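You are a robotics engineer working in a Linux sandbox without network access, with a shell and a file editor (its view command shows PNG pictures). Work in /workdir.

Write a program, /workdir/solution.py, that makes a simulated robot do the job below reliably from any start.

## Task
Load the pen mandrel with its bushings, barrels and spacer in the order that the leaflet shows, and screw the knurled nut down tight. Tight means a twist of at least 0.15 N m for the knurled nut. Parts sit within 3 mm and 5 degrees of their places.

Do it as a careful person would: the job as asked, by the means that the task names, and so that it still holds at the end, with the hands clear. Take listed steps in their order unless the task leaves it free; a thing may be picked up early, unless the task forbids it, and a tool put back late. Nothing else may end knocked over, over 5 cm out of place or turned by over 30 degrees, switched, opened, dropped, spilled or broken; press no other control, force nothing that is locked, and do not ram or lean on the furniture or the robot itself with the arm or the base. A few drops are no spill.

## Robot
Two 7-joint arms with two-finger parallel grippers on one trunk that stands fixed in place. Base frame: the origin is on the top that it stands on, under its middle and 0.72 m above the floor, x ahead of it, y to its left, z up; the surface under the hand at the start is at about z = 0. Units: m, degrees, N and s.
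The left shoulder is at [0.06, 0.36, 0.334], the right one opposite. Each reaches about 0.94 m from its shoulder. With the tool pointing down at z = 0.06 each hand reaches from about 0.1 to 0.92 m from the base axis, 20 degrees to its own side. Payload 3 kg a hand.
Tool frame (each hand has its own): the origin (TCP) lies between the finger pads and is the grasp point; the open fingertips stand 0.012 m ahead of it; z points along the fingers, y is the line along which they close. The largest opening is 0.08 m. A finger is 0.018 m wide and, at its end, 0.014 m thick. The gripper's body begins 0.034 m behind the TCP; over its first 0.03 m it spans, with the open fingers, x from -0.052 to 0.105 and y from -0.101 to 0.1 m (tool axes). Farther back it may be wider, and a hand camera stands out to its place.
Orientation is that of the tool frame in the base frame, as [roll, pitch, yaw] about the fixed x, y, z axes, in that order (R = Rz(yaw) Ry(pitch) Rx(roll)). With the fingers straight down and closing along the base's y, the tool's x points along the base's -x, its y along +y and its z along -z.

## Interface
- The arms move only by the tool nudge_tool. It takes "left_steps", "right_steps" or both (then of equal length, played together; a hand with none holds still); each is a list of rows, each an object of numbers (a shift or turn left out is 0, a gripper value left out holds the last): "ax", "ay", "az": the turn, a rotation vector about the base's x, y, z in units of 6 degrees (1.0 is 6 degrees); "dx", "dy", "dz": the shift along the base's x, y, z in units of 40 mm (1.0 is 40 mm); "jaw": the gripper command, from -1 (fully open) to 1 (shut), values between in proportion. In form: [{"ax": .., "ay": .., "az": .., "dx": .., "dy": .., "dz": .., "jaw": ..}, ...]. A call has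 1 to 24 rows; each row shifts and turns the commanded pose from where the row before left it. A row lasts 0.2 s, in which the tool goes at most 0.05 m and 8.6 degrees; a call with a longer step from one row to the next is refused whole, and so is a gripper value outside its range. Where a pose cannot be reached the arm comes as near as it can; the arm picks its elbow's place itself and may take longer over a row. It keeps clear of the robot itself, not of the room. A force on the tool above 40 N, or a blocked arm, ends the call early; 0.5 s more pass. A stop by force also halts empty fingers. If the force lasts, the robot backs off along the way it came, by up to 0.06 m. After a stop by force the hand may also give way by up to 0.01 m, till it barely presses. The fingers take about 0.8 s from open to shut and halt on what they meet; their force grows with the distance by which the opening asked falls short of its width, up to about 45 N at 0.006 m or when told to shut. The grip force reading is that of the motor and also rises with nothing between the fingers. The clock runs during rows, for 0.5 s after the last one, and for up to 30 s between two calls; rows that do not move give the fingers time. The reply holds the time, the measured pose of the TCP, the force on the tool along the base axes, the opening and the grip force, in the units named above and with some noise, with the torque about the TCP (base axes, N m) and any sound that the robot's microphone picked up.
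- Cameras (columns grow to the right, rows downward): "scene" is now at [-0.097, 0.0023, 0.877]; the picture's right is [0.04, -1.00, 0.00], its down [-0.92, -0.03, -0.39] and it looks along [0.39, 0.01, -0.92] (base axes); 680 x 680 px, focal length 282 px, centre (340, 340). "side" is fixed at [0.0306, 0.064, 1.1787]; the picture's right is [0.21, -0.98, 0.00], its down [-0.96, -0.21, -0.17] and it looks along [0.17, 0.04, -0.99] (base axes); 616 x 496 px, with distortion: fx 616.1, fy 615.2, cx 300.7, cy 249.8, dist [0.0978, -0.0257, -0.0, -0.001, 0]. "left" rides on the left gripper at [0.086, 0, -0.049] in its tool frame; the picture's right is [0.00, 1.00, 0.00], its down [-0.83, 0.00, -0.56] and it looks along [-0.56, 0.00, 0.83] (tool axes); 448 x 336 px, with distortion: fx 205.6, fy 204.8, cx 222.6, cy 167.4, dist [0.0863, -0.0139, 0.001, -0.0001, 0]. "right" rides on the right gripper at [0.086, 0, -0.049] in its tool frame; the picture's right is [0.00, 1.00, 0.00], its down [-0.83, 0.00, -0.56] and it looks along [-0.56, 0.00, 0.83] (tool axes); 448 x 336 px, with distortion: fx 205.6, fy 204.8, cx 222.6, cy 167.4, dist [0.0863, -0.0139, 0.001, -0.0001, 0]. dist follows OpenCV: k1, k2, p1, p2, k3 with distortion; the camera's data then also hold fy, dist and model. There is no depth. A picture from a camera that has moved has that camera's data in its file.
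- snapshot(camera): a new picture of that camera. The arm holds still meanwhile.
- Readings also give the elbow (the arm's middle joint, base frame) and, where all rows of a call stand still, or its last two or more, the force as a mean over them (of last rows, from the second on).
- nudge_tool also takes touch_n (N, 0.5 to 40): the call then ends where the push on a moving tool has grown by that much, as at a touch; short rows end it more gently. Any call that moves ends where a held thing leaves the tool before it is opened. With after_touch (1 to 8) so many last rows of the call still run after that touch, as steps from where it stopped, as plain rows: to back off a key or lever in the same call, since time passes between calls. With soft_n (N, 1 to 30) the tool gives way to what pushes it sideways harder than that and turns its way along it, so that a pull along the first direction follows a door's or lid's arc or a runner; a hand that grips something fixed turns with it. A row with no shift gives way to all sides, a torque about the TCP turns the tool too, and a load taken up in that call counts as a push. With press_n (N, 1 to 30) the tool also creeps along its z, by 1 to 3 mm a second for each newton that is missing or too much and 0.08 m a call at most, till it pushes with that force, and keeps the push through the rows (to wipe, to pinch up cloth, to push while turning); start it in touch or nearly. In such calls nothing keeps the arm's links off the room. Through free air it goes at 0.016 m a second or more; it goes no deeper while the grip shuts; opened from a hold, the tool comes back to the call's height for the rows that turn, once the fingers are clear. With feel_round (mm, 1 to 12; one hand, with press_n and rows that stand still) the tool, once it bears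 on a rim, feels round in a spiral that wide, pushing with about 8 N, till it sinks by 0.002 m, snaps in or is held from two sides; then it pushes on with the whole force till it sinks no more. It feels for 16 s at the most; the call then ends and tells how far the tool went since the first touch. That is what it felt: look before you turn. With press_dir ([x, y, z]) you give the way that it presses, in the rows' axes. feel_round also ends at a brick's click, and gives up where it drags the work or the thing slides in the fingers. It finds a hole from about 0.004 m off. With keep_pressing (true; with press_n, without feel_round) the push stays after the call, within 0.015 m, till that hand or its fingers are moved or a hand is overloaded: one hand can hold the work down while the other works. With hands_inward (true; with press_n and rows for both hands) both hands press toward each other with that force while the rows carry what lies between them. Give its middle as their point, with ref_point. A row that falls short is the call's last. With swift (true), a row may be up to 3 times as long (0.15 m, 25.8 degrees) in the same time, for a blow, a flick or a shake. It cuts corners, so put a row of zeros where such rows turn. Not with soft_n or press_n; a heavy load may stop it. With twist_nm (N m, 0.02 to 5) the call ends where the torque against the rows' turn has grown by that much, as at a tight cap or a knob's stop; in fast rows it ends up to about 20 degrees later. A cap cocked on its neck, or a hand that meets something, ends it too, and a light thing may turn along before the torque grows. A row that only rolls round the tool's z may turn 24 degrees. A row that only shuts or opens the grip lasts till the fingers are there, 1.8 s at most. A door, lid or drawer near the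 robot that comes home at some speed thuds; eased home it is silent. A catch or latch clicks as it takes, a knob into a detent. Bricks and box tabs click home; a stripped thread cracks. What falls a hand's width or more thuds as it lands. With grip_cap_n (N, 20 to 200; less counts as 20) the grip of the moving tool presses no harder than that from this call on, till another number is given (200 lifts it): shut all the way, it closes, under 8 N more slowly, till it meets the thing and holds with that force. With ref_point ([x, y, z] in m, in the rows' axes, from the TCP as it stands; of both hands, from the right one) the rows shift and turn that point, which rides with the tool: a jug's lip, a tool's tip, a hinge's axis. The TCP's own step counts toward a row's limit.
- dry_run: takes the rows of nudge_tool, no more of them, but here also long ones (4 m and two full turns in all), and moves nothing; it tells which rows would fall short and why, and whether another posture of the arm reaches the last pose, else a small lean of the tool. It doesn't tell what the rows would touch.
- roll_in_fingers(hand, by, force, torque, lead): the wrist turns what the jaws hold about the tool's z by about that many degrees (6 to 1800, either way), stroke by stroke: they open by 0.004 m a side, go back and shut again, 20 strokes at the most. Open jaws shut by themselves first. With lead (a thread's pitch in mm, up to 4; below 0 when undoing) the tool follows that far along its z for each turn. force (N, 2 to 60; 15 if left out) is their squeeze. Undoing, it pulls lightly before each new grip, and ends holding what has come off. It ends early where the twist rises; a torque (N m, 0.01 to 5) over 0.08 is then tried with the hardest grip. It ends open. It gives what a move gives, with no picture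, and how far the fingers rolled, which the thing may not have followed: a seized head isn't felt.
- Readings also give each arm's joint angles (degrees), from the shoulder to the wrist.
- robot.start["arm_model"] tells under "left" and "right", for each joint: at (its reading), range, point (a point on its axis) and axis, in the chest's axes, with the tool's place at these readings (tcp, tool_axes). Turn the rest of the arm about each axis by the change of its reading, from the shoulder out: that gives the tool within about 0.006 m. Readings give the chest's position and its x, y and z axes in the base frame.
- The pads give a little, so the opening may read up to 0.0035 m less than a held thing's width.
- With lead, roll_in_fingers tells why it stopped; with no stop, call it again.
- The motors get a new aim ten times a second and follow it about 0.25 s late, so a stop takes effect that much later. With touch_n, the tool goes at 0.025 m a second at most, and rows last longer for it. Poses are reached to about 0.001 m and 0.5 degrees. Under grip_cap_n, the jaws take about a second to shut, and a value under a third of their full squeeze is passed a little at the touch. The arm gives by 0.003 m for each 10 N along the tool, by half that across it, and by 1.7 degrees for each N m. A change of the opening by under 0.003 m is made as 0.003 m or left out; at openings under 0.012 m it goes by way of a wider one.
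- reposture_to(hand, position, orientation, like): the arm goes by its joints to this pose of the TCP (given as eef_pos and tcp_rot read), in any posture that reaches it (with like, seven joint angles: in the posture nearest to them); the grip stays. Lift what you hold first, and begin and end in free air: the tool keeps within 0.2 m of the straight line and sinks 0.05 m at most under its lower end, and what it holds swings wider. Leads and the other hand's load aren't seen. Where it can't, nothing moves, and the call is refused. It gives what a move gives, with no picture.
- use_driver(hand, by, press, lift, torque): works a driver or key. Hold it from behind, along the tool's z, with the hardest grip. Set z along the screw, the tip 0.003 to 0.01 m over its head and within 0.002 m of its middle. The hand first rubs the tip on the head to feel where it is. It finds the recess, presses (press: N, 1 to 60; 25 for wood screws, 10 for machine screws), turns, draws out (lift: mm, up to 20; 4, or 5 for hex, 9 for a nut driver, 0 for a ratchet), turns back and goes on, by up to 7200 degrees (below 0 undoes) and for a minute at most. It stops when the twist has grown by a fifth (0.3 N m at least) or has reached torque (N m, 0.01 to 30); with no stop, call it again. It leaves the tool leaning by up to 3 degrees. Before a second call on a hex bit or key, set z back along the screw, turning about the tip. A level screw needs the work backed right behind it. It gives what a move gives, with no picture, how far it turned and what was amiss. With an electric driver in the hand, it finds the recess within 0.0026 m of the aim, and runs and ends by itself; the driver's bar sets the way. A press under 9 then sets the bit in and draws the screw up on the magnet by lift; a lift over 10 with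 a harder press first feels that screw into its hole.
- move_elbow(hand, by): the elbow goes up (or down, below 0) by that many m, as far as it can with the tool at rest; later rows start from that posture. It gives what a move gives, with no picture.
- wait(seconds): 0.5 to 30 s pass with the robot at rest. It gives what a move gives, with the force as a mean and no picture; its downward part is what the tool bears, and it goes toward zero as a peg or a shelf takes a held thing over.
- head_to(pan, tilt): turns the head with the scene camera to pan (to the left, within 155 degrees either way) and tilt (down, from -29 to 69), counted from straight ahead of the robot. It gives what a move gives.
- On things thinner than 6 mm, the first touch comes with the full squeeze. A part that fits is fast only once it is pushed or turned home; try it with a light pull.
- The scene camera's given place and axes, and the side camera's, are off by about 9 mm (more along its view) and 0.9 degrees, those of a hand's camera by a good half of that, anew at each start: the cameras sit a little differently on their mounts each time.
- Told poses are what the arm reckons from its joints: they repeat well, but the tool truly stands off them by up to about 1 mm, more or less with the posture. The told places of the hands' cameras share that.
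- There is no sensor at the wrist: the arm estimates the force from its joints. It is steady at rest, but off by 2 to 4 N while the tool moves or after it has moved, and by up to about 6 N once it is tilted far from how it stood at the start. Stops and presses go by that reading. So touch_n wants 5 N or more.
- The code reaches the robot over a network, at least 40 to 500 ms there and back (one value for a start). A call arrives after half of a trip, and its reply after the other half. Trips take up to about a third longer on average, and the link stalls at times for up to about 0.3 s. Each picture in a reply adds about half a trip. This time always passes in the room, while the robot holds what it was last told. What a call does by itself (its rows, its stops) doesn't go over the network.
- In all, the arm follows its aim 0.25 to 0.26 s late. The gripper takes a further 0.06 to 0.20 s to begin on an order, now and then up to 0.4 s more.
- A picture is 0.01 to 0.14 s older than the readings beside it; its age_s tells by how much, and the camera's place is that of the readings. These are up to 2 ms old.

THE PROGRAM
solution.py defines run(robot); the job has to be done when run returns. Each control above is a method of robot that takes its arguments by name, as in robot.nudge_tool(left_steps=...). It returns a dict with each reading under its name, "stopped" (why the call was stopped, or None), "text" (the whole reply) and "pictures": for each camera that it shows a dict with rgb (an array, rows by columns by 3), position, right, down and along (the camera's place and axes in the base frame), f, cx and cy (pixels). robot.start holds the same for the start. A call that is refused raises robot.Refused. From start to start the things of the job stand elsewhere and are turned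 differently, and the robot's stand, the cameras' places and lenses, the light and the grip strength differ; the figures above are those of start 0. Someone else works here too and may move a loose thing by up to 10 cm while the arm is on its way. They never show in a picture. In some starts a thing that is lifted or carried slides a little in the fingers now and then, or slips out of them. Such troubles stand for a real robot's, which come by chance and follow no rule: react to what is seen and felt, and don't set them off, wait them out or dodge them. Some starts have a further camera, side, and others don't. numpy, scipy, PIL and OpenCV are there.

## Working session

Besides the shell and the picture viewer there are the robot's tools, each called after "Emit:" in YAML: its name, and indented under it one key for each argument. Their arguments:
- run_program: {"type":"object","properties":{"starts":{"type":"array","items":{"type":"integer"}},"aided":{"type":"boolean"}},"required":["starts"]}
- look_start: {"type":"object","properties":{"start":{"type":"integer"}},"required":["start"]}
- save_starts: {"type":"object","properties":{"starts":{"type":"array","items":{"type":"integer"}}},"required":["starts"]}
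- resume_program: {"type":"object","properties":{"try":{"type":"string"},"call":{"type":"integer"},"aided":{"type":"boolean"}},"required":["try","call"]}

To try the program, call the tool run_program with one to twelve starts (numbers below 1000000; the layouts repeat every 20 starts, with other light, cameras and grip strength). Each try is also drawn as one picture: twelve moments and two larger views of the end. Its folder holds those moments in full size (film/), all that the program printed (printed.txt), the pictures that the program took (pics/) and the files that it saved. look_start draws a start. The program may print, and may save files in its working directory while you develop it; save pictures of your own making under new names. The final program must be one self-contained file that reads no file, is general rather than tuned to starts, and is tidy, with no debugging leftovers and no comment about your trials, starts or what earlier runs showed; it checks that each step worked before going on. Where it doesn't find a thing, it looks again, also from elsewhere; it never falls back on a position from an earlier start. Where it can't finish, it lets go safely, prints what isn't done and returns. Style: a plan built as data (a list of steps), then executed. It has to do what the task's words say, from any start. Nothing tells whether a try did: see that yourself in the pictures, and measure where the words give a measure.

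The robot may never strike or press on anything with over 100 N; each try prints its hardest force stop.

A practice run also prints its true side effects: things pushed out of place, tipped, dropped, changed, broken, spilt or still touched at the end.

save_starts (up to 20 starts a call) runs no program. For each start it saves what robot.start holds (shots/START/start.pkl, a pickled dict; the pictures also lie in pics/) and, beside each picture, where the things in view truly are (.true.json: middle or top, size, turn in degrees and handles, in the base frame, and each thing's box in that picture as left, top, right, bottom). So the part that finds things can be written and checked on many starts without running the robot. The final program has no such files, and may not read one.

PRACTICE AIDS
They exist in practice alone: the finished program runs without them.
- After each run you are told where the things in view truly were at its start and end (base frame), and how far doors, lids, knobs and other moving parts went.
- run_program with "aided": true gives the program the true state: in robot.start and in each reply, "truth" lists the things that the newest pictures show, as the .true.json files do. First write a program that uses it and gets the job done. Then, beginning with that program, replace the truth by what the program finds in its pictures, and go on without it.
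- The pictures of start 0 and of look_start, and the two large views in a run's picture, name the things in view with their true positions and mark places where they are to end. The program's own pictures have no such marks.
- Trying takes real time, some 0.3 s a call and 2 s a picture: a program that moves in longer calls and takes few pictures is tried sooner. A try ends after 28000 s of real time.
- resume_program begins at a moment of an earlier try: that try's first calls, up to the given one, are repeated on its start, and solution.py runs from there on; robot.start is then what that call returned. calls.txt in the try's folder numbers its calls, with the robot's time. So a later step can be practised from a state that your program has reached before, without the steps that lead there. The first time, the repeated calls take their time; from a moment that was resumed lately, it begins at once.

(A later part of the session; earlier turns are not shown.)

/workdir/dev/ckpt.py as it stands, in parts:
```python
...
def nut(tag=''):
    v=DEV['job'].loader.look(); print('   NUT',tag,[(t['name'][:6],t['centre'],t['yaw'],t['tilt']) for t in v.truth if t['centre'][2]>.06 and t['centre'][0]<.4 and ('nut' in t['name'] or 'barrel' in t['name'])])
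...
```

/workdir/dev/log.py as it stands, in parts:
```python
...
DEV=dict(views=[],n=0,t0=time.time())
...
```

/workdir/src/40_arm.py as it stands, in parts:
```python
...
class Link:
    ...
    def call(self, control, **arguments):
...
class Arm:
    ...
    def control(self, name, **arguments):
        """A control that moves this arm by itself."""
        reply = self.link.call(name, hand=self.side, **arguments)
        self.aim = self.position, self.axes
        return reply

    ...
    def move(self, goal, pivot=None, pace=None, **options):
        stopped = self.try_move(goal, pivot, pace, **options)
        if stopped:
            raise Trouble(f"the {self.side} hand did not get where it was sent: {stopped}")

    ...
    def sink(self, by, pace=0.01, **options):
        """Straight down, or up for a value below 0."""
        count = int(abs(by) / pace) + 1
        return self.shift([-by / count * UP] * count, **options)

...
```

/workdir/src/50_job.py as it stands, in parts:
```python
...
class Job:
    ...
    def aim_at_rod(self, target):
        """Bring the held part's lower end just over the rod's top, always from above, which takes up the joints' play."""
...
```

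```bash
cd /workdir; cat src/40_arm.py src/45_grasps.py
```

```text
# ------------------------------------------------------------------------------------------
# The arms
# ------------------------------------------------------------------------------------------

EMPTY_PACE, CARRYING_PACE = 0.04, 0.022     # metres a row


class Trouble(Exception):
    """A step did not work."""


class Link:
    """The line to the robot; it keeps the newest readings."""

    def __init__(self, robot):
        self.robot, self.readings = robot, robot.start

    def call(self, control, **arguments):
        try:
            reply = getattr(self.robot, control)(**arguments)
        except self.robot.Refused as refusal:
            raise Trouble(f"{control} was refused: {refusal}") from refusal
        if "left_eef_pos" in reply:
            self.readings = reply
        return reply


def rows_along(positions, attitudes):
    """Rows for nudge_tool that lead from the first place and attitude through the others."""
    attitudes = Rotation.from_matrix(attitudes)
    turns = (attitudes[1:] * attitudes[:-1].inv()).as_rotvec(degrees=True) / 6
    shifts = np.diff(positions, axis=0) / 0.04
    return [dict(zip(("dx", "dy", "dz", "ax", "ay", "az"), row)) for row in np.c_[shifts, turns].tolist()]


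class Arm:
    def __init__(self, link, side):
        self.link, self.side = link, side
        start = link.readings
        self.chain = Chain(start["arm_model"][side], np.array(start["chest position"]))
        self.camera_place = (start["pictures"][side]["position"] - self.position) @ self.axes
        self.camera_axes = self.axes.T @ camera_axes(start["pictures"][side])
        self.mount = np.zeros(6)        # how the camera truly sits off its told place
        self.bench = None               # the bench's colour in its camera
        self.last_yaw = 0.0             # keeps count of whole turns
        self.aim = self.position, self.axes
        self.pace = EMPTY_PACE
        self.trail = []                 # the way back to the parking place
        mirror = 1 if side == "left" else -1
        self.parking = np.array([0.38, 0.50 * mirror, 0.38, 24 * mirror, 0])
        self.parked = np.array([-24, -38, 0, 147, 0, 71, 0], float)
        self.midway = np.array([0.33, 0.05 * mirror, TRAVEL_HEIGHT, -49 * mirror, 0])    # where detours lead
        way = between(self.parking, self.midway, np.linspace(0, 1, 12), self.chain.shoulder)
        self.midway_posture = self.chain.track(self.parked, way)[0][-1]

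    def reading(self, name):
        return np.array(self.link.readings[f"{self.side}_{name}"], float)

    @property
    def position(self):
        return self.reading("eef_pos")

    @property
    def axes(self):
        return Rotation.from_euler("xyz", self.reading("tcp_rot"), degrees=True).as_matrix()

    @property
    def joints(self):
        return self.reading("joint angles")

    @property
    def opening(self):
        return float(self.reading("gripper_width"))

    @property
    def pose(self):
        x, y, z = self.axes.T
        yaw = self.last_yaw + wrap(np.degrees(np.arctan2(-y[0], y[1])) - self.last_yaw)
        return np.r_[self.position, yaw, np.degrees(np.arctan2(x[2], -z[2]))]

    def look(self):
        return View(self.link.call("snapshot", camera=self.side)["pictures"][self.side], self)

    def control(self, name, **arguments):
        """A control that moves this arm by itself."""
        reply = self.link.call(name, hand=self.side, **arguments)
        self.aim = self.position, self.axes
        return reply

    def play(self, positions, attitudes, **options):
        """Lead the tool through places and attitudes, a row each; tells why it was stopped, if it was."""
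        for first in range(0, len(positions), 22):
            places, axes = positions[first:first + 22], attitudes[first:first + 22]
            rows = rows_along(np.vstack([self.aim[0], places]), np.concatenate([self.aim[1][None], axes]))
            stopped = self.link.call("nudge_tool", **{f"{self.side}_steps": rows + [{}]}, **options)["stopped"]
            self.last_yaw = self.pose[3]
            if stopped or np.linalg.norm(self.position - places[-1]) > 0.004:
                self.aim = self.position, self.axes
                return stopped or "it fell short"
            self.aim = places[-1], axes[-1]
        return None

    def try_move(self, goal, pivot=None, pace=None, **options):
        pace = pace or self.pace
        fine = between(self.pose, goal, np.linspace(0, 1, 21), pivot)
        length = np.linalg.norm(np.diff(fine[:, :3], axis=0), axis=1).max() * 20
        count = int(max(length / pace, np.linalg.norm(fine[-1, 3:] - fine[0, 3:]) / 7)) + 1
        poses = between(self.pose, goal, np.arange(1, count + 1) / count, pivot)
        return self.play(poses[:, :3], tool_axes(poses), **options)

    def move(self, goal, pivot=None, pace=None, **options):
        stopped = self.try_move(goal, pivot, pace, **options)
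        if stopped:
            raise Trouble(f"the {self.side} hand did not get where it was sent: {stopped}")

    def shift(self, steps, **options):
        """Shift the tool from its aim by these steps, a row each."""
        return self.play(self.aim[0] + np.cumsum(steps, axis=0), np.tile(self.aim[1], (len(steps), 1, 1)), **options)

    def sink(self, by, pace=0.01, **options):
        """Straight down, or up for a value below 0."""
        count = int(abs(by) / pace) + 1
        return self.shift([-by / count * UP] * count, **options)

    def set_opening(self, opening):
        for _ in range(3):
            if not self.link.call("nudge_tool", **{f"{self.side}_steps": [{"jaw": float(1 - opening / 0.04)}]})["stopped"]:
                return
            self.aim = self.position, self.axes

    def swivel(self, posture):
        """Change the posture in small steps, so that the tool hardly stirs."""
        start, (position, axes) = self.joints, self.aim
        place = dict(position=position.tolist(),
                     orientation=Rotation.from_matrix(axes).as_euler("xyz", degrees=True).tolist())
        count = int(np.ceil((np.abs(posture - start).max() - 4) / 25))
        for step in range(1, count + 1):
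            like = start + (posture - start) * step / count
            stopped = self.control("reposture_to", like=like.tolist(), **place)["stopped"]
            if stopped:
                raise Trouble(f"the {self.side} arm could not change its posture: {stopped}")
            self.aim = position, axes

    def travel(self, hover, posture):
        """Across to a hover pose, swinging round the shoulder, and into a posture."""
        self.trail.append([self.pose, self.joints, None])
        self.move(hover, self.chain.shoulder)
        self.trail[-1][2] = self.joints
        self.swivel(posture)

    def retrace(self):
        """Undo the last travel."""
        pose, posture, arrival = self.trail[-1]
        if arrival is not None:
            with suppress(Trouble):
                self.swivel(arrival)
        self.move(pose, self.chain.shoulder)
        self.trail.pop()
        self.swivel(posture)


# ------------------------------------------------------------------------------------------
# Grasps
# ------------------------------------------------------------------------------------------

def lowest_tcp(tilt):
    """The height of the TCP over a surface at which the fingertips just clear it."""
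    return FINGERTIP * np.cos(np.radians(tilt)) + 0.009 * np.abs(np.sin(np.radians(tilt))) + 0.0015


@dataclass
class Grasps:
    """Ways to take a part: the hand's poses, the tilt at which each would put it down or on the
    rod, and whether it is fit for the rod."""
    poses: np.ndarray
    merits: np.ndarray
    tilts: np.ndarray
    for_rod: np.ndarray
    opening: float


def grasps_on(part, cramped):
    """Grasps at any tilt, and many more for a cramped place. On a fallen part, those that can stand
    it up again are preferred."""
    kind, lying = part.kind, part.lean == 90
    if lying or kind.square:
        faces = part.yaw + np.arange(-540, 541, 180 if lying else 90)
        skews = np.arange(-32, 33, 8) if cramped else (0, -12, 12)
    else:
        faces, skews = np.arange(-360, 360, 7.5 if cramped else 10.0), (0,)
    tilts = np.arange(-45, 66, 5.0) if cramped else np.arange(-40, 61, 10.0)
    asides = (0, -0.004, 0.004, -0.008, 0.008)[:1 + 2 * cramped * (1 + kind.square)]
    face, skew, tilt, aside = [values.ravel() for values in np.meshgrid(faces, skews, tilts, asides)]

    lean = part.lean * (np.cos(np.radians(face - part.yaw)) if lying else 1)
    choices = np.stack([tilt - lean + turns * (360 if kind.hub else 180) for turns in (-1, 0, 1)])
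    limited = np.clip(choices, np.minimum(tilt, -40 if kind.square else -30), np.maximum(tilt, 50))
    best = np.abs(choices - limited).argmin(0)[None]
    upright, put = np.take_along_axis(choices, best, 0)[0], np.take_along_axis(limited, best, 0)[0]
    useful = (np.abs(upright - put) <= 11) | ((part.lean == 180) & (np.abs(put - tilt) >= 80))
    for_rod = (np.abs(upright - put) < 1) & (np.abs(skew) < 20) & (np.abs(put) < 55)
    if kind.hub:
        for_rod &= (tilt == 0) & (aside == 0)

    top = part.axes[:, 2] * (np.sign(lean * (tilt - put)) if lying else np.ones_like(tilt))[:, None]
    places = part.centre + top * kind.square * (0.010 if lying else kind.height / 2 - 0.008)
    places = places + heading(face) * aside[:, None]
    places[:, 2] = np.maximum(places[:, 2], part.floor + lowest_tcp(tilt) + 0.004 * (part.floor > 0.01))
    merits = -0.12 * np.abs(tilt) - 0.3 * np.abs(skew) - 1000 * np.abs(aside) - 35 * ~useful
    return Grasps(np.c_[places, face + skew, tilt], merits, np.where(useful, put, tilt), for_rod,
                  kind.width * (1.32 if kind.square else 1) + 0.012)


@dataclass
class Take:
    """How a part is to be taken, and at which tilt it then goes on the rod or the bench."""
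    part: Part
    arm: Arm
    reach: Reach
    opening: float
    tilt: float
    for_rod: bool


class Hold:
    """A part as it sits in an arm's fingers: its centre and axes in the tool frame."""

    def __init__(self, arm, part):
        self.arm, self.kind = arm, part.kind
        self.centre = (part.centre - arm.position) @ arm.axes * [1, 0, 1]
        self.axes = arm.axes.T @ part.axes
        if part.kind.square or part.lean == 90:
            flat = np.abs(self.axes[1]).argmax()    # the pads bring one of its axes into line
            line = self.axes[:, flat] * np.sign(self.axes[1, flat])
            self.axes = Rotation.align_vectors([[0, 1, 0]], [line])[0].as_matrix() @ self.axes

    @property
    def lost(self):
        return self.arm.opening < self.kind.width / 2

    @property
    def tip(self):
        """The middle of the part's lower end."""
        return self.arm.position + self.arm.axes @ (self.centre - self.axes[:, 2] * self.kind.height / 2)

    def let_fall(self):
        """The part as it would come to rest on the bench from here."""
        centre, axes = self.arm.position + self.arm.axes @ self.centre, self.arm.axes @ self.axes
        lean = 90 * round(np.degrees(np.arccos(np.clip(axes[2, 2], -1, 1))) / 90)
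        ahead = axes[:, 2 if lean == 90 else 0]
        centre[2] = (self.kind.width if lean == 90 else self.kind.height) / 2
        return Part(self.kind, centre, np.degrees(np.arctan2(ahead[1], ahead[0])), lean * (lean == 90 or self.kind.hub > 0))

    def has_slid(self):
        """Look whether the part has slid in the fingers, and if so, take its new place there."""
        view = self.arm.look().study([], self.arm.bench)
        down = -view.tool[2] * [1, 0, 1]
        aside = np.cross(down, [0, 1, 0])

        def moved(slides):
            return (self.centre + slides[..., :1] * down + slides[..., 1:2] * aside,
                    turn([0, 1, 0], slides[..., 2]) @ self.axes)

        def score(slides):
            centres, axes = moved(slides)
            return (likeness(self.kind, view.tcp + centres @ view.tool.T, view.tool @ axes, [view], 0.0007)
                    - np.abs(slides) @ [3, 30, 0.004])

        slide, self.score = search(score, [0.004, 0, 0], [0.001, 0.001, 5], [12, 2, 4], 2)
        self.slide = slide
        if np.hypot(*slide[:2]) < 0.0025 and abs(slide[2]) < 7:
            return False
        self.centre, self.axes = moved(slide)
        return True
```

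```bash
cd /workdir; cat src/50_job.py
```

```text
# ------------------------------------------------------------------------------------------
# The job
# ------------------------------------------------------------------------------------------

ORDER = (STEEL, WALNUT, BRASS, MAPLE, STEEL, SPACER, NUT)       # as the leaflet shows it
LOWEST_AT_ROD = 0.160                                           # lower down, the rod meets the palm
NEAR_LOOKS = ((0.15, 0.0), (0.35, 0.0), (0.35, 0.25), (0.18, 0.20))     # on the left, and mirrored
FAR_LOOKS = ((0.30, 0.45), (0.52, 0.42), (0.52, 0.20), (0.0, 0.16), (0.30, 0.65), (0.08, 0.58))
PECKS = [(0, 0)] + [(radius * np.cos(angle), radius * np.sin(angle)) for radius, count in ((0.0013, 6), (0.0026, 12))
                    for angle in np.arange(count) * 2 * np.pi / count]


class Job:
    def __init__(self, robot):
        self.link = Link(robot)
        self.arms = [Arm(self.link, "left"), Arm(self.link, "right")]
        self.loader = None      # the arm that works at the rod
        self.at_rod = False     # whether a part has been brought over the rod and may be on it
        self.foot = None        # [x, y, yaw] of the mandrel
        self.leaflet = None     # [x, y, yaw] of the leaflet's lower edge
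        self.parts = []         # the loose parts
        self.loaded = []        # the kinds on the rod, from below
        self.held = None        # the part in the fingers
        self.views = []         # the views from which the cameras were calibrated
        self.aimed = None       # the arm and the pose of the reach under way
        self.failed = []        # the reaches that did not work

    # -- getting about ---------------------------------------------------------------------

    @property
    def rod(self):
        return self.foot * [1, 1, 0]

    @property
    def seat(self):
        return COLLAR_TOP + sum(kind.height for kind in self.loaded)

    def other(self, arm):
        return self.arms[arm is self.arms[0]]

    def facing(self, arm, points):
        outward = points[..., :2] - arm.chain.shoulder[:2]
        return np.degrees(np.arctan2(outward[..., 1], outward[..., 0]))

    def mandrel(self, loaded):
        """The foot, the rod and the parts on it, as obstacles."""
        axes, seat = turn(UP, self.foot[2]), COLLAR_TOP
        shapes = [box(self.rod + FOOT[2] / 2 * UP, FOOT, axes), capsule(self.rod, self.rod + (COLLAR_TOP - 0.008) * UP, 0.009),
                  capsule(self.rod, self.rod + (ROD_TOP - 0.003) * UP, 0.004)]
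        for kind in loaded:
            shapes.append(box(self.rod + (seat + kind.height / 2) * UP, [kind.width, kind.width, kind.height], axes))
            seat += kind.height
        return shapes

    def room(self, arm):
        """What this arm must keep clear of, but for the mandrel and the parts; the other arm is parked."""
        other = self.other(arm)
        return (CAMERA_POST + WALL_AND_SHELF + arm.chain.stand() + other.chain.stand()
                + other.chain.body(other.parked) + [leaflet_obstacle(self.leaflet)])

    def obstacles(self, arm, but=None, loaded=None):
        parts = [part.obstacle for part in self.parts if part is not but]
        return self.room(arm) + self.mandrel(loaded or self.loaded) + parts

    def plan(self, arm, poses, merits, opening, obstacles, detour=True):
        """The best reach of an arm to one of these poses, directly or by a detour."""
        twist = np.abs(poses[:, 3] - self.facing(arm, poses))
        merits = merits - 0.01 * twist
        for failed_arm, pose in self.failed:
            merits = merits - 12 * (failed_arm is arm) * (np.abs(poses - pose) < [0.02, 0.02, 0.02, 25, 15]).all(1)
        usable = np.flatnonzero(twist < 205)
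        poses = poses[usable]
        task = (poses, backed_off(poses, np.maximum(poses[:, 2], TRAVEL_HEIGHT)), merits[usable], opening,
                obstacles + [each.chain.keep_out() for each in self.arms])
        reaches = find_reaches(arm.chain, arm.joints, arm.pose, *task)[:1]
        if detour and not (reaches and reaches[0].merit > -10):
            reaches += [replace(reach, merit=reach.merit - 3, detour=True)
                        for reach in find_reaches(arm.chain, arm.midway_posture, arm.midway, *task)]
        best = max(reaches, key=lambda reach: reach.merit, default=None)
        return best and replace(best, choice=usable[best.choice])

    def go(self, arm, reach):
        """Bring an arm to a reach's hover pose, with the other arm out of the way."""
        self.park(self.other(arm))
        if reach.detour:
            self.withdraw(arm, arm.midway, arm.midway_posture)
        self.aimed = arm, reach.pose
        arm.travel(reach.hover, reach.posture)

    def withdraw(self, arm, pose, posture):
        """Bring an arm to a pose in the open, if need be by the way that it came."""
        while arm.trail and not self.plan(arm, pose[None], 0, arm.opening, self.obstacles(arm), detour=False):
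            arm.retrace()
        arm.travel(pose, posture)

    def park(self, arm):
        if arm.trail:
            self.withdraw(arm, arm.parking, arm.parked)
            arm.trail.clear()

    def park_both(self):
        for arm in self.arms:
            arm.travel(arm.parking, arm.parked)
            arm.trail.clear()

    # -- finding things --------------------------------------------------------------------

    def find_mandrel(self):
        for pan, tilt in ((0, 65), (20, 60), (-20, 60)):
            self.link.call("head_to", pan=pan, tilt=tilt)
            view = View(self.link.call("snapshot", camera="scene")["pictures"]["scene"])
            self.foot, self.leaflet = find_foot(view), find_leaflet([view])
            if self.foot is not None and self.leaflet is not None:
                self.loader = min(self.arms, key=lambda arm: abs(np.linalg.norm((self.rod - arm.chain.shoulder)[:2]) - 0.48))
                return
        raise Trouble("the mandrel or the leaflet is not to be seen")

    def calibrate(self):
        """See the foot from several sides with each hand; this gives the cameras' mounts and the rod's place."""
        self.views = []
        for arm in (self.other(self.loader), self.loader):
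            facing, views = self.facing(arm, self.rod), []
            for side, opening in ((-110, 0.08), (-20, 0.05), (70, 0.03), (160, 0.05)):
                poses = np.array([[*(self.rod + heading(facing) * out)[:2], TRAVEL_HEIGHT, facing + side + off, tilt]
                                  for out in (0, 0.04, 0.08) for off in range(-30, 31, 10) for tilt in (0, 10)])
                merits = (-100 * np.linalg.norm(poses[:, :2] - self.rod[:2], axis=1)
                          - 0.1 * np.abs(poses[:, 3] - facing - side) - 0.2 * poses[:, 4])
                reach = self.plan(arm, poses, merits, 0.08, grown(self.obstacles(arm), 0.015))
                if reach:
                    self.go(arm, reach)
                    arm.set_opening(opening)
                    views.append(arm.look())
            self.fit_mount(arm, views)
            views += self.scan(arm, NEAR_LOOKS)
            self.fit_mount(arm, views)
            self.views += [(arm, view) for view in views]

    def fit_mount(self, arm, views):
        """Fit an arm's camera to its views, and take the places of the foot and the leaflet from them."""
        fit = fit_camera(views, self.foot) if views else None
        if fit is None:
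            raise Trouble(f"the {arm.side} hand's camera does not show the mandrel's foot well")
        arm.mount, self.foot = fit
        views = [view.remount(arm.mount) for view in views] + [view for _, view in self.views]
        leaflet = find_leaflet(views, self.leaflet, (0.006, 0.008, 2), (8, 13, 5))
        self.leaflet = self.leaflet if leaflet is None else leaflet

    def study(self, arm, view, more=()):
        arm.bench = view.study(self.room(arm) + self.mandrel(self.loaded) + list(more), arm.bench).bench
        return view

    def look(self, arm):
        return self.study(arm, arm.look())

    def scan(self, arm, points):
        """Views of these points on the bench, mirrored to the arm's side, as far as it can give them."""
        views = []
        for x, y in points:
            poses = np.array([[x, y * np.sign(arm.chain.shoulder[1]), 0, yaw, tilt]
                              for yaw in range(-240, 241, 30) for tilt in (30, 20, 10, 0)], float)
            camera, along = tool_axes(poses) @ arm.camera_place, tool_axes(poses) @ arm.camera_axes[:, 2]
            poses[:, :3] += along * ((TRAVEL_HEIGHT + camera[:, 2:]) / along[:, 2:]) - camera
            reach = self.plan(arm, poses, 0.1 * poses[:, 4], 0.08, self.obstacles(arm))
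            if reach:
                self.go(arm, reach)
                arm.set_opening(0.08)
                views.append(self.look(arm))
        return views

    def missing(self):
        """The kinds of the loose parts whose places are not known."""
        kinds = list(ORDER[len(self.loaded):])
        for part in self.parts:
            kinds.remove(part.kind)
        return kinds

    def update(self, views):
        """Bring the list of loose parts up to date with these views."""
        self.parts = find_parts(views, grid([0.27, 0], [0.40, 0.75], 0.002, 0.01), ORDER[len(self.loaded):], self.parts)

    def look_closer(self, sightings):
        """Seek what is missing close beside the known parts, and on the mandrel's foot."""
        for on_foot in (False, True):
            if self.missing():
                for arm, view in sightings:
                    view.study(self.room(arm) + self.mandrel(self.loaded)[on_foot:] + [part.obstacle for part in self.parts], arm.bench)
                points = grid(self.rod, FOOT[:2] / 2, 0.002, FOOT[2] + 0.01) if on_foot else grid([0.27, 0], [0.40, 0.75], 0.002, 0.01)
                self.parts += find_parts([view for _, view in sightings], points, self.missing(), [])
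        for arm, view in sightings:
            self.study(arm, view)

    def find_all(self):
        self.update([self.study(arm, view) for arm, view in self.views])
        self.look_closer(self.views)
        self.seek(lambda: not self.missing())

    def seek(self, found):
        """Look over the bench, ever farther afield, till what is sought is found."""
        sightings = []
        first = self.aimed[0] if self.aimed else self.loader
        for arm, points in ((first, NEAR_LOOKS), (self.other(first), NEAR_LOOKS), (self.other(first), FAR_LOOKS), (first, FAR_LOOKS)):
            if found():
                return
            sightings += [(arm, view) for view in self.scan(arm, points)]
            self.update([view for _, view in sightings])
            self.look_closer(sightings)
        if not found():
            raise Trouble(f"not to be seen: {', '.join(kind.name for kind in self.missing())}")

    def follow(self, part, views):
        """The part as these views show it, if it is still there."""
        self.update(views)
        for seen in self.parts:
            if seen.kind is part.kind and seen.lean == part.lean and np.linalg.norm(seen.centre - part.centre) < 0.007:
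                if part.lean != 90 or abs(wrap(seen.yaw - part.yaw, 360 if part.kind.hub else 180)) < 30:
                    return seen
        raise Trouble(f"the {part.kind.name} is not as it was last seen")

    # -- handling parts --------------------------------------------------------------------

    def check_way_down(self, arm, pose, opening, part):
        postures = arm.chain.track(arm.joints, between(arm.pose, pose, np.linspace(0, 1, 17)[1:]))[0]
        if clearance(*arm.chain.spheres(postures, opening), self.obstacles(arm, part)).min() < 0:
            raise Trouble(f"the way down to the {part.kind.name} is not free")

    def best_take(self, part, for_rod, loaded=None):
        """The best way for either hand to take a part, if there is one; the rod is loaded as it is or as told."""
        best = None
        for cramped in (False, True):
            grasps = grasps_on(part, cramped)
            for arm in (self.loader, self.other(self.loader)):
                fit = grasps.for_rod & for_rod & (arm is self.loader)
                merits = grasps.merits - 12 * (for_rod & ~fit) - 3 * (arm is not self.loader)
                if best is None or best.reach.merit < merits.max():
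                    reach = self.plan(arm, grasps.poses, merits, grasps.opening, self.obstacles(arm, part, loaded))
                    if reach and (best is None or reach.merit > best.reach.merit):
                        best = Take(part, arm, reach, grasps.opening, grasps.tilts[reach.choice], fit[reach.choice])
            if best and best.reach.merit > -16 - 10 * for_rod:
                break
        return best

    def pick(self, take):
        """Take a part, looking at it on the way down, and lift it."""
        part, arm, reach, opening = take.part, take.arm, take.reach, take.opening
        self.go(arm, reach)
        arm.set_opening(opening)
        pose, views = reach.pose.copy(), []
        for gap in (0.09, 0.035, None):
            views.append(self.look(arm))
            seen = self.follow(part, views)
            pose[:2] += (seen.centre - part.centre)[:2]
            pose[3] += wrap(seen.yaw - part.yaw, 90) if part.kind.square or part.lean == 90 else 0
            part = seen
            self.check_way_down(arm, pose, opening, part)
            if gap:
                guard = dict(touch_n=12) if reach.clearance < 0.012 else {}
                arm.move(backed_off(pose, max(pose[2], 2 * part.centre[2] - part.floor) + gap), **guard)
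        arm.move(pose, pace=0.01, touch_n=12)
        arm.set_opening(0)
        self.parts.remove(part)
        if abs(arm.opening - part.kind.width + 0.001) > 0.002:
            arm.set_opening(opening)
            raise Trouble(f"what the fingers shut on is not the {part.kind.name}")
        self.held, arm.pace = Hold(arm, part), CARRYING_PACE
        arm.move(backed_off(pose, TRAVEL_HEIGHT))

    def check_hold(self):
        if self.held.lost or self.held.has_slid():
            raise Trouble(f"the {self.held.kind.name} has moved in the fingers")

    def free_spots(self, arm):
        """Places on the bench with much room round them, from which the loading hand can take a part."""
        spots = grid([0.29, self.rod[1] / 2], [0.16, 0.3], 0.02).reshape(-1, 3)
        tall = self.room(self.loader) + self.mandrel(ORDER)
        gap = np.min([distance(spots + height * UP, tall) for height in (0.02, 0.06, 0.11, 0.2)], axis=0)
        gap = np.minimum(gap, distance(spots + 0.01 * UP, [part.obstacle for part in self.parts]) * 1.8)
        merit = np.minimum(gap, 0.13) - 0.05 * np.linalg.norm(spots - self.rod, axis=1)
        for worker in {arm, self.loader}:
            off = np.abs(np.linalg.norm((spots - worker.chain.shoulder)[:, :2], axis=1) - 0.46)
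            merit -= np.maximum(off - 0.08, 0) + 0.02 * off
        chosen = []
        for _ in range(20):
            spot = spots[merit.argmax()]
            merit[np.linalg.norm(spots - spot, axis=1) < 0.045] = -np.inf
            poses = np.array([[*spot[:2], lowest_tcp(0), yaw, 0] for yaw in range(-240, 241, 20)])
            reach = self.plan(self.loader, poses, 0, 0.04, self.obstacles(self.loader, loaded=ORDER))
            chosen += [spot] if reach and reach.merit > -8 else []
            if len(chosen) == 4:
                break
        return chosen

    def put_down(self, tilt):
        """Put what the hand holds on a free spot, with the tool at this tilt."""
        hold, arm = self.held, self.held.arm

        def resting(spot, yaw):
            pose = np.array([*spot, yaw, tilt])
            centre, axes = tool_axes(pose) @ hold.centre, tool_axes(pose) @ hold.axes
            pose[:2] -= centre[:2]
            pose[2] = max(hold.kind.underside(axes[:, 2]) - centre[2], lowest_tcp(tilt) - 0.0005)
            return pose

        spots, yaws = self.free_spots(arm), np.arange(-330, 331, 15.0)
        poses = np.reshape([resting(spot, yaw) for spot in spots for yaw in yaws], (-1, 5))
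        merits = -3.0 * np.repeat(np.arange(len(spots)), len(yaws))
        reach = self.plan(arm, poses, merits, hold.kind.width + 0.013, grown(self.obstacles(arm), 0.005))
        if reach is None:
            raise Trouble(f"there is no free spot for the {hold.kind.name}")
        self.go(arm, reach)
        arm.move(backed_off(reach.pose, reach.pose[2] + 0.035))
        hold.has_slid()
        pose = resting(spots[reach.choice // len(yaws)], reach.pose[3])
        arm.try_move(pose, pace=0.005, touch_n=8)
        self.let_go()
        self.parts.append(hold.let_fall())
        arm.move(backed_off(pose, pose[2] + 0.06), pace=0.02)
        views = [self.look(arm)]
        arm.move(reach.hover)
        self.update(views + [self.look(arm)])

    def let_go(self):
        self.held.arm.set_opening(self.held.kind.width + 0.013)
        self.held.arm.pace, self.held = EMPTY_PACE, None

    def make_room(self):
        """Move parts away from the rod that would be hard to take once it is loaded."""
        for kind in KINDS:
            stack = ORDER[:len(ORDER) - 1 - ORDER[::-1].index(kind)]
            near = [part for part in self.parts if part.kind is kind and np.linalg.norm((part.centre - self.rod)[:2]) < 0.11]
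            for part in near[:1] if len(near) < 2 else near[1:]:
                later = self.best_take(part, False, stack)
                if later is None or later.reach.merit < -16:
                    now = self.best_take(part, False)
                    if now and (later is None or now.reach.merit > later.reach.merit + 4):
                        self.pick(now)
                        self.put_down(now.tilt)

    def fetch(self, kind):
        """Bring a part of this kind over the rod, upright in the loading hand."""
        for _ in range(5):
            self.seek(lambda: any(part.kind is kind for part in self.parts))
            parts = [part for part in self.parts if part.kind is kind]
            takes = [self.best_take(part, True) for part in parts]
            if not any(takes):
                takes = [self.best_take(other, False) for other in self.parts if other not in parts
                         and any(np.linalg.norm(other.centre - part.centre) < 0.13 for part in parts)]
            if not any(takes):
                raise Trouble(f"neither hand reaches the {kind.name}")
            take = max(filter(None, takes), key=lambda take: take.reach.merit)
            self.pick(take)
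            if take.for_rod and self.go_to_rod(take.tilt):
                return
            self.put_down(take.tilt)
        raise Trouble(f"the {kind.name} could not be brought within reach")

    # -- at the rod ------------------------------------------------------------------------

    def go_to_rod(self, tilt):
        """Carry the held part over the rod, square with the foot; tells whether there was a way."""
        arm, hold = self.loader, self.held
        self.check_hold()
        yaws = self.foot[2] + np.arange(-360, 361, 90 if hold.kind.square else 15)
        poses = np.array([[*self.rod[:2], LOWEST_AT_ROD, yaw, tilt] for yaw in yaws])
        poses[:, :2] -= (tool_axes(poses) @ hold.centre)[:, :2]
        reach = self.plan(arm, poses, -0.03 * np.abs(yaws - self.facing(arm, self.rod)), 0.04, self.room(arm))
        if reach:
            self.at_rod = True
            self.go(arm, reach)
            self.check_hold()
        return bool(reach)

    def aim_at_rod(self, target):
        """Bring the held part's lower end just over the rod's top, always from above, which takes up the joints' play."""
        for _ in range(4):
            miss = (target - self.held.tip) * [1, 1, 0]
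            drop = self.held.tip[2] - (ROD_TOP + 0.004)
            if np.linalg.norm(miss) < 0.0003 and abs(drop) < 0.0015:
                break
            lift = max(0.010 - drop, 0.0)
            stopped = self.loader.shift([lift * UP] + [miss / 2] * 2 + [-(lift + drop) / 4 * UP] * 4, touch_n=12)
            if stopped:
                raise Trouble(f"the {self.held.kind.name} did not get over the rod: {stopped}")

    def thread_on(self):
        """Feel the held part on to the rod."""
        for offset in PECKS:
            self.aim_at_rod(self.rod + turn(UP, self.loader.pose[3])[:, :2] @ offset)
            self.loader.sink(0.010, pace=0.002, touch_n=10)
            self.check_hold()
            if self.held.tip[2] < ROD_TOP - 0.004:
                return
        raise Trouble(f"the {self.held.kind.name} does not go on to the rod")

    def view_stack(self):
        """A view from the side of the place on the rod where the next part belongs."""
        arm = self.loader
        yaws = self.foot[2] + np.arange(-270, 271, 15)
        poses = np.array([[*(self.rod - 0.08 * heading(yaw))[:2], max(self.seat + 0.06, 0.11), yaw, 0] for yaw in yaws])
        reach = self.plan(arm, poses, -0.03 * np.abs(yaws - self.facing(arm, self.rod)), 0.08, self.obstacles(arm))
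        if reach is None:
            raise Trouble("there is no room to look at the rod")
        self.go(arm, reach)
        arm.set_opening(0.08)
        arm.move(reach.pose)
        view = self.look(arm)
        arm.move(reach.hover)
        return view

    def load(self, kind):
        arm = self.loader
        self.fetch(kind)
        self.thread_on()
        arm.sink(min(self.held.tip[2] - self.seat + 0.002, arm.position[2] - LOWEST_AT_ROD), pace=0.005, touch_n=12)
        print("   seat gap", self.held.tip[2] - self.seat)
        self.let_go()
        arm.sink(arm.position[2] - TRAVEL_HEIGHT, pace=0.03)
        self.view_stack()
        self.loaded.append(kind)
        self.at_rod = False

    def screw_down(self, kind):
        self.view_stack()
        self.fetch(kind)
        print("CHECKPOINT", repr(dict(foot=self.foot.tolist(), leaflet=self.leaflet.tolist(), side=self.loader.side, last_yaw=self.loader.last_yaw,
              mount=self.loader.mount.tolist(), bench=self.loader.bench.tolist(), centre=self.held.centre.tolist(), axes=self.held.axes.tolist(),
              camera_place=self.loader.camera_place.tolist(), camera_axes=self.loader.camera_axes.tolist())))

    def recover(self):
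        """Get the hands up and empty after a trouble, and look what has become of things."""
        arm = self.aimed[0] if self.aimed else None
        if arm is None:
            return
        self.link.call("wait", seconds=2)
        if self.held and self.held.lost:
            self.let_go()
        elif not self.held:
            self.failed.append(self.aimed)
        if self.at_rod and arm.position[2] < TRAVEL_HEIGHT - 0.005:
            arm.sink(arm.position[2] - TRAVEL_HEIGHT)
        if arm.position[2] < TRAVEL_HEIGHT - 0.005:
            arm.move(backed_off(arm.pose, TRAVEL_HEIGHT))
        if self.held:
            self.put_down(arm.pose[4])
        elif arm.bench is not None:
            self.update([self.look(arm)])


PLAN = [
    ("park the arms", Job.park_both),
    ("find the mandrel and the leaflet", Job.find_mandrel),
    ("calibrate the hands' cameras", Job.calibrate),
    ("find the parts", Job.find_all),
    ("make room round the rod", Job.make_room),
    *[(f"load the {kind.name}", Job.load, kind) for kind in ORDER[:-1]],
    ("screw the nut down", Job.screw_down, NUT),
]


def run(robot):
    job = Job(robot)
    for title, action, *arguments in PLAN:
        print("STEP", title)
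        for attempt in range(12):
            try:
                if attempt:
                    job.recover()
                action(job, *arguments)
                break
            except Trouble as trouble:
                print("TROUBLE", trouble)
        else:
            print("not done:", title)
            return
```

```bash
cd /workdir; cat dev/ckpt.py dev/log.py dev/sum.py dev/mk.sh dev/ed.py; cat /tmp/body.py; cat dev/data.py dev/sim.py; ls runs
```

```text
"""ckpt.py RUN body.py : build solution.py that restores the CHECKPOINT state of RUN and runs body(job)"""
import sys,pickle,subprocess,numpy as np
name,body=sys.argv[1:3]
line=[l for l in open(f'/workdir/runs/{name}/printed.txt') if l.startswith('CHECKPOINT')][-1][11:].strip()
st=pickle.load(open(f'/workdir/runs/{name}/views.pkl','rb'))['start']
open('/tmp/extra.py','w').write(f'''
CK={line}
ARM_MODEL={st["arm_model"]!r}
def _run(robot):
    pic=dict(position=np.zeros(3),right=[1,0,0],down=[0,1,0],along=[0,0,1])
    robot.start.update(arm_model=ARM_MODEL,pictures=dict(left=pic,right=pic))
    job=Job(robot); arm=job.loader=job.arms[CK['side']=='right']
    job.foot,job.leaflet=np.array(CK['foot']),np.array(CK['leaflet']); job.loaded=list(ORDER[:-1])
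    arm.mount,arm.bench,arm.camera_place,arm.camera_axes=[np.array(CK[k]) for k in('mount','bench','camera_place','camera_axes')]
    arm.bench=np.float32(arm.bench); arm.last_yaw=CK['last_yaw']; arm.trail=[[arm.parking,arm.parked,None]]
    job.held=Hold(arm,Part(NUT,arm.position)); job.held.centre,job.held.axes=np.array(CK['centre']),np.array(CK['axes'])
    job.aimed=arm,arm.pose; job.at_rod=True
    body(job,arm,robot)
def nut(tag=''):
    v=DEV['job'].loader.look(); print('   NUT',tag,[(t['name'][:6],t['centre'],t['yaw'],t['tilt']) for t in v.truth if t['centre'][2]>.06 and t['centre'][0]<.4 and ('nut' in t['name'] or 'barrel' in t['name'])])
'''+open(body).read())
subprocess.run(['/workdir/dev/mk.sh','dev/log.py','/tmp/extra.py'])


# ---- development wrapper -------------------------------------------------------------------
import time, pickle, sys, os
np.set_printoptions(precision=4,suppress=True,linewidth=200)
DEV=dict(views=[],n=0,t0=time.time())
def _things(r):
    t=r.get('truth') or []
    return t['things'] if isinstance(t,dict) else t
def _short(r):
    return ' | '.join(l for l in r['text'].split('\n') if not l.startswith(('left','right','chest','head','clock','truth')))[:500]
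_call=Link.call
def call(self,control,**a):
    r=_call(self,control,**a); h=a.get('hand') or ('left' if 'left_steps' in a else 'right'); DEV['n']+=1; DEV['last']=r
    if control not in('snapshot','dry_run'):
        f=sys._getframe(1); who=[]
        while f and len(who)<9: who.append(f.f_code.co_name); f=f.f_back
        who=[w for w in who if w in Job.__dict__][:1]
        print('  %3d'%DEV['n'],control[:4],h[0],*who,*['%s=%s'%(k,v) for k,v in a.items() if k in('touch_n','press_n','twist_nm','by')],np.round(np.array(r[h+'_eef_pos'])*1e3,1).tolist(),r[h+'_tcp_rot'],'F',r[h+'_contact_force'],'Tz',r[h+'_torque'][2],'w',r[h+'_gripper_width'],'t',r['clock'],_short(r))
    return r
Link.call=call
_look=Arm.look
def look(self):
    v=_look(self); v.truth=_things(DEV['last']); f=sys._getframe(1); job=DEV['job']
    pic=DEV['last']['pictures'][self.side]
    DEV['views'].append(dict(n=DEV['n'],who=f.f_code.co_name,side=self.side,pic={k:x for k,x in pic.items() if k!='rgb'},png=cv2.imencode('.png',pic['rgb'])[1],tcp=v.tcp,opening=v.opening,camera_place=self.camera_place,camera_axes=self.camera_axes,mount=self.mount.copy(),truth=v.truth,
        held=job.held and job.held.kind.name,loaded=[k.name for k in job.loaded],joints={a.side:a.joints for a in job.arms},foot=job.foot,leaflet=job.leaflet))
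    if job.held and v.truth:
        t=[x for x in v.truth if job.held.kind.name in x['name'] and np.linalg.norm(np.array(x['centre'])-v.tcp)<.05]
        if t: print('      HELD',t[0]['centre'],t[0]['yaw'],t[0]['tilt'],'off model mm',np.round((np.array(t[0]['centre'])-v.tcp)@v.tool*1e3-job.held.centre*1e3,1))
    return v
Arm.look=look
_init=Job.__init__
def init(self,robot): _init(self,robot); DEV['job']=self
Job.__init__=init
_plan=Job.plan
def plan(self,arm,poses,*a,**k):
    t=time.time(); r=_plan(self,arm,poses,*a,**k)
    print('      plan',arm.side,sys._getframe(1).f_code.co_name,len(poses),r and (r.pose.round(3).tolist(),'gap %.0f merit %.0f'%(r.clearance*1e3,r.merit)),'%.1fs'%(time.time()-t)); return r
Job.plan=plan
_run=run
def run(robot):
    DEV.update(views=[],n=0,t0=time.time())
    try: _run(robot)
    finally:
        pickle.dump(dict(views=DEV['views'],start={k:v for k,v in robot.start.items() if k not in('pictures',)}),open('views.pkl','wb')); print('real s',int(time.time()-DEV['t0']))
import sys,re
"""sum.py run [from to] : compact listing"""
name=sys.argv[1]; lo,hi=(int(sys.argv[2]),int(sys.argv[3])) if len(sys.argv)>3 else (0,10**9); full=len(sys.argv)>4
n=0
for l in open(f'/workdir/runs/{name}/printed.txt'):
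    l=l.rstrip(); m=re.match(r' +(\d+) (\w+) (\w) (\w+)',l)
    if m: n=int(m.group(1))
    if not lo<=n<=hi: continue
    l=re.sub(r' ?\|? ?stops so far: \d+(, the hardest at \d+ N)?','',l).replace('; the commanded pose is now the measured one','')
    if m:
        tail=re.sub(r'.* t [\d.]+','',l).strip()
        if full or (tail and tail!='heard: thud'): print(l[:230])
    elif 'HELD' in l:
        if full or max(abs(float(x)) for x in re.findall(r'-?[\d.]+',l.split('mm')[1]))>1.5: print(n,l.strip())
    elif l.strip().startswith('plan'):
        if full or not re.search('calibrate|scan|withdraw|free_spots|view_stack|best_take',l) or 'None' in l: print(n,l.strip()[5:].replace("'",''))
    elif not l.startswith("CHECKP"): print(n,l[:200])
#!/bin/bash
cd /workdir; cat src/*.py "$@" > solution.py && python -c "import solution" && python -m pyflakes solution.py 2>/dev/null | head
def sub(f,a,b):
    f={'h':'src/00_head.py','g':'src/10_geom.py','v':'src/20_view.py','s':'src/25_scene.py','c':'src/27_calib.py','p':'src/30_parts.py','a':'src/40_arm.py','r':'src/45_grasps.py','j':'src/50_job.py'}.get(f,f)
    f='/workdir/'+f; s=open(f).read(); assert s.count(a)==1,(f,s.count(a),a); open(f,'w').write(s.replace(a,b))
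def cut(f,a,z,b):
    """replace from the start of a up to (not including) z"""
    f={'h':'src/00_head.py','g':'src/10_geom.py','v':'src/20_view.py','s':'src/25_scene.py','c':'src/27_calib.py','p':'src/30_parts.py','a':'src/40_arm.py','r':'src/45_grasps.py','j':'src/50_job.py'}.get(f,f)
    f='/workdir/'+f; s=open(f).read(); assert s.count(a)==1,(f,s.count(a),a); i=s.index(a); j=s.index(z,i+1) if z else len(s); open(f,'w').write(s[:i]+b+s[j:])
def body(job,arm,robot):
    print([a.chain.limits[6] for a in job.arms])
    arm.move(arm.pose+[0,0,0,130,0])
    job.aim_at_rod(job.rod)
    arm.sink(0.012,pace=0.002,touch_n=8); print('tip',job.held.tip,arm.joints); nut('down')
    r=job.link.call('nudge_tool',right_steps=[dict(az=-2.5)]*12+[{}],press_n=4); nut('turned'); print('tip',job.held.tip,arm.joints)
    for i in range(2):
        r=arm.control('roll_in_fingers',by=1800,lead=1.25,force=15,torque=0.3); nut('rolled'); print(arm.joints)
        print({k:v for k,v in r.items() if not k.startswith(('left','right','chest','head','text','truth','pictures'))})
        if r['stopped'] or r.get('fingers rolled',0)<1700: break
    print([t for t in DEV['views'][-1]['truth'] if 'nut' in t['name']])
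import sys,pickle,glob,types,time
sys.path.insert(0,'/workdir/dev')
exec(''.join(open(f).read() for f in sorted(glob.glob('/workdir/src/*.py'))))
from show import mont
np.set_printoptions(precision=3,suppress=True,linewidth=190)
def load_run(name):
    d=pickle.load(open(f'/workdir/runs/{name}/views.pkl','rb')); out=[]
    for r in d['views']:
        pic=dict(r['pic'],rgb=cv2.imdecode(r['png'],1))
        arm=types.SimpleNamespace(position=r['tcp'],camera_axes=r['camera_axes'],camera_place=r['camera_place'],opening=r['opening'],mount=r['mount'])
        v=View(pic,arm); v.r=r; v.side=r['side']; v.n=r['n']; v.who=r['who']; v.truth=r['truth']; out.append(v)
    return d['start'],out
def true_parts(things,low=.035):
    out=[]
    for t in things:
        k=[k for k in KINDS if k.name in t['name']]
        if k and t['centre'][2]<low: out.append(Part(k[0],np.array(t['centre']),t['yaw'],float(t['tilt'])))
    return out
def crop(v,p,half=.02,size=150):
    c=v.project(p); d=(p-v.place)@v.axes[:,2]; s=half*v.focal[0]/d
    M=np.array([[2*s/size,0,c[0]-s],[0,2*s/size,c[1]-s]])
    return cv2.warpAffine(v.rgb,M,(size,size),flags=cv2.INTER_CUBIC|cv2.WARP_INVERSE_MAP).clip(0,255).astype(np.uint8)[:,:,::-1].copy(),M
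RUNS=['008_start0','008_start1']+['009_start%d'%s for s in (2,3,6,8,11,13,15,19)]
from data import *
class FakeRobot:
    class Refused(Exception): pass
    def __init__(s,n): s.start=pickle.load(open(f'/workdir/shots/{n%40}/start.pkl','rb'))
def put(job,arm,joints):
    joints=np.array(joints,float)
    tcp,tool,_,_=arm.chain.forward(joints); r=dict(job.link.readings)
    r[arm.side+'_eef_pos']=tcp; r[arm.side+'_tcp_rot']=Rotation.from_matrix(tool).as_euler('xyz',degrees=True); r[arm.side+'_joint angles']=joints
    job.link.readings=r; arm.last_yaw=(joints[0]+joints[2]-joints[6])*(1 if arm.side=='right' else -1); arm.last_yaw=arm.pose[3]
def job_at(name,n):
    st,V=load_run(name); v=[v for v in V if v.n<=n][-1]; s=int(name.split('start')[1])
    job=Job(FakeRobot(s)); job.foot,job.leaflet=v.r['foot'],v.r['leaflet']
    for a in job.arms: put(job,a,v.r['joints'][a.side])
    job.loaded=[[k for k in KINDS if k.name==x][0] for x in v.r['loaded']]
    return job,V,v
def nearest(centres,radii,obs):
    g=np.array([distance(centres,[o])-radii for o in obs]); i=np.unravel_index(g.argmin(),g.shape); return 'gap %.1f mm obstacle %d %s sphere %s'%(g.min()*1e3,i[0],obs[i[0]][0],i[1:])
002_start0
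003_start0
004_start0
005_start19
007_start7
008_start0
008_start1
009_start11
009_start13
009_start15
009_start19
009_start2
009_start3
009_start6
009_start8
010_start0
010_start1
011_start0
011_start1
012_start0
013_start0
014_start0
015_start0
015_start13
015_start15
015_start3
016_start13
017_start13
```

```bash
cd /workdir; cat runs/017_start13/printed.txt | cut -c1-420; cat > /tmp/body.py <<'EOF'
def body(job,arm,robot):
    arm.move(arm.pose+[0,0,0,130,0])
    job.aim_at_rod(job.rod)
    arm.sink(0.012,pace=0.002,touch_n=8); print('tip',job.held.tip,arm.joints); nut('down')
    r=job.link.call('nudge_tool',right_steps=[dict(az=-2.5)]*12+[{}],press_n=4); nut('turned'); print('tip',job.held.tip,arm.joints)
    for i in range(4):
        r=arm.control('roll_in_fingers',by=1800,lead=1.25,force=15,torque=0.3); nut('rolled'); print(arm.joints)
        ex={k:v for k,v in r.items() if not k.startswith(('left','right','chest','head','text','truth','pictures'))}
        print(ex)
        if r['stopped'] or r.get('fingers rolled',0)<700: break
    print([t for t in DEV['views'][-1]['truth'] if 'nut' in t['name']])
EOF
python dev/ckpt.py 015_start13 /tmp/body.py
```

```text
[array([-209.,  119.]), array([-209.,  119.])]
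    1 nudg r [249.7, 149.5, 254.7] [179.9, -0.1, 9.4] F [2.0, 1.2, -0.5] Tz -0.03 w 0.0226 t 542.1 
    2 nudg r aim_at_rod touch_n=12 [249.5, 149.6, 205.2] [179.8, -0.1, 9.9] F [1.3, 1.5, 0.1] Tz 0.11 w 0.0226 t 545.6 
    3 nudg r touch_n=8 [249.6, 149.8, 199.1] [179.8, -0.1, 10.0] F [2.0, 0.7, 2.2] Tz 0.06 w 0.0226 t 547.6 stopped in row 7 (right hand): the force on the tool changed by as much as was asked; the commanded pose now lies on the row's line, as far along as the tool got
tip [0.2496 0.1497 0.186 ] [  57.2    9.9   12.5  127.4   -3.4   43.  -117.9]
      HELD [0.25, 0.15, 0.193] -156.0 0 off model mm [ 0.4 -0.1  0. ]
   NUT down [('long w', [0.25, 0.15, 0.074], 89.0, 0), ('short ', [0.25, 0.15, 0.133], 90.0, 0), ('knurle', [0.25, 0.15, 0.193], -156.0, 0)]
    5 nudg r press_n=4 [250.3, 149.8, 198.5] [179.9, -0.1, -170.5] F [3.4, 0.4, 2.7] Tz 0.04 w 0.0226 t 551.1 
      HELD [0.25, 0.15, 0.192] 24.0 0 off model mm [0.3 0.2 0.4]
   NUT turned [('long w', [0.25, 0.15, 0.074], 89.0, 0), ('short ', [0.25, 0.15, 0.133], 90.0, 0), ('knurle', [0.25, 0.15, 0.192], 24.0, 0)]
tip [0.2503 0.1498 0.1854] [ 68.5   9.7   1.  127.5  -0.1  42.7  60.1]
    7 roll r by=1800 [249.4, 149.9, 195.9] [-179.9, 0.3, 149.4] F [0.0, 0.8, -0.2] Tz 0.0 w 0.0359 t 611.0 fingers rolled: 940.0 | strokes: 6
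      HELD [0.25, 0.15, 0.19] 164.0 0 off model mm [-0.4  0.4 -0.2]
   NUT rolled [('long w', [0.25, 0.15, 0.074], 89.0, 0), ('short ', [0.25, 0.15, 0.133], 90.0, 0), ('knurle', [0.25, 0.15, 0.19], 164.0, 0)]
[ 52.8  10.5  17.  127.4  -5.   42.8 103.8]
{'stopped': None, 'clock': 611.0, 'fingers rolled': 940.0, 'strokes': 6}
[{'name': 'long walnut barrel', 'centre': [0.25, 0.15, 0.074], 'size': [0.021, 0.021, 0.053], 'yaw': 89.0, 'tilt': 0, 'foot_top_z': [0.048, 0.101]}, {'name': 'knurled nut', 'centre': [0.25, 0.15, 0.19], 'size': [0.024, 0.024, 0.014], 'yaw': 164.0, 'tilt': 0, 'foot_top_z': [0.183, 0.197]}]
real s 66
```

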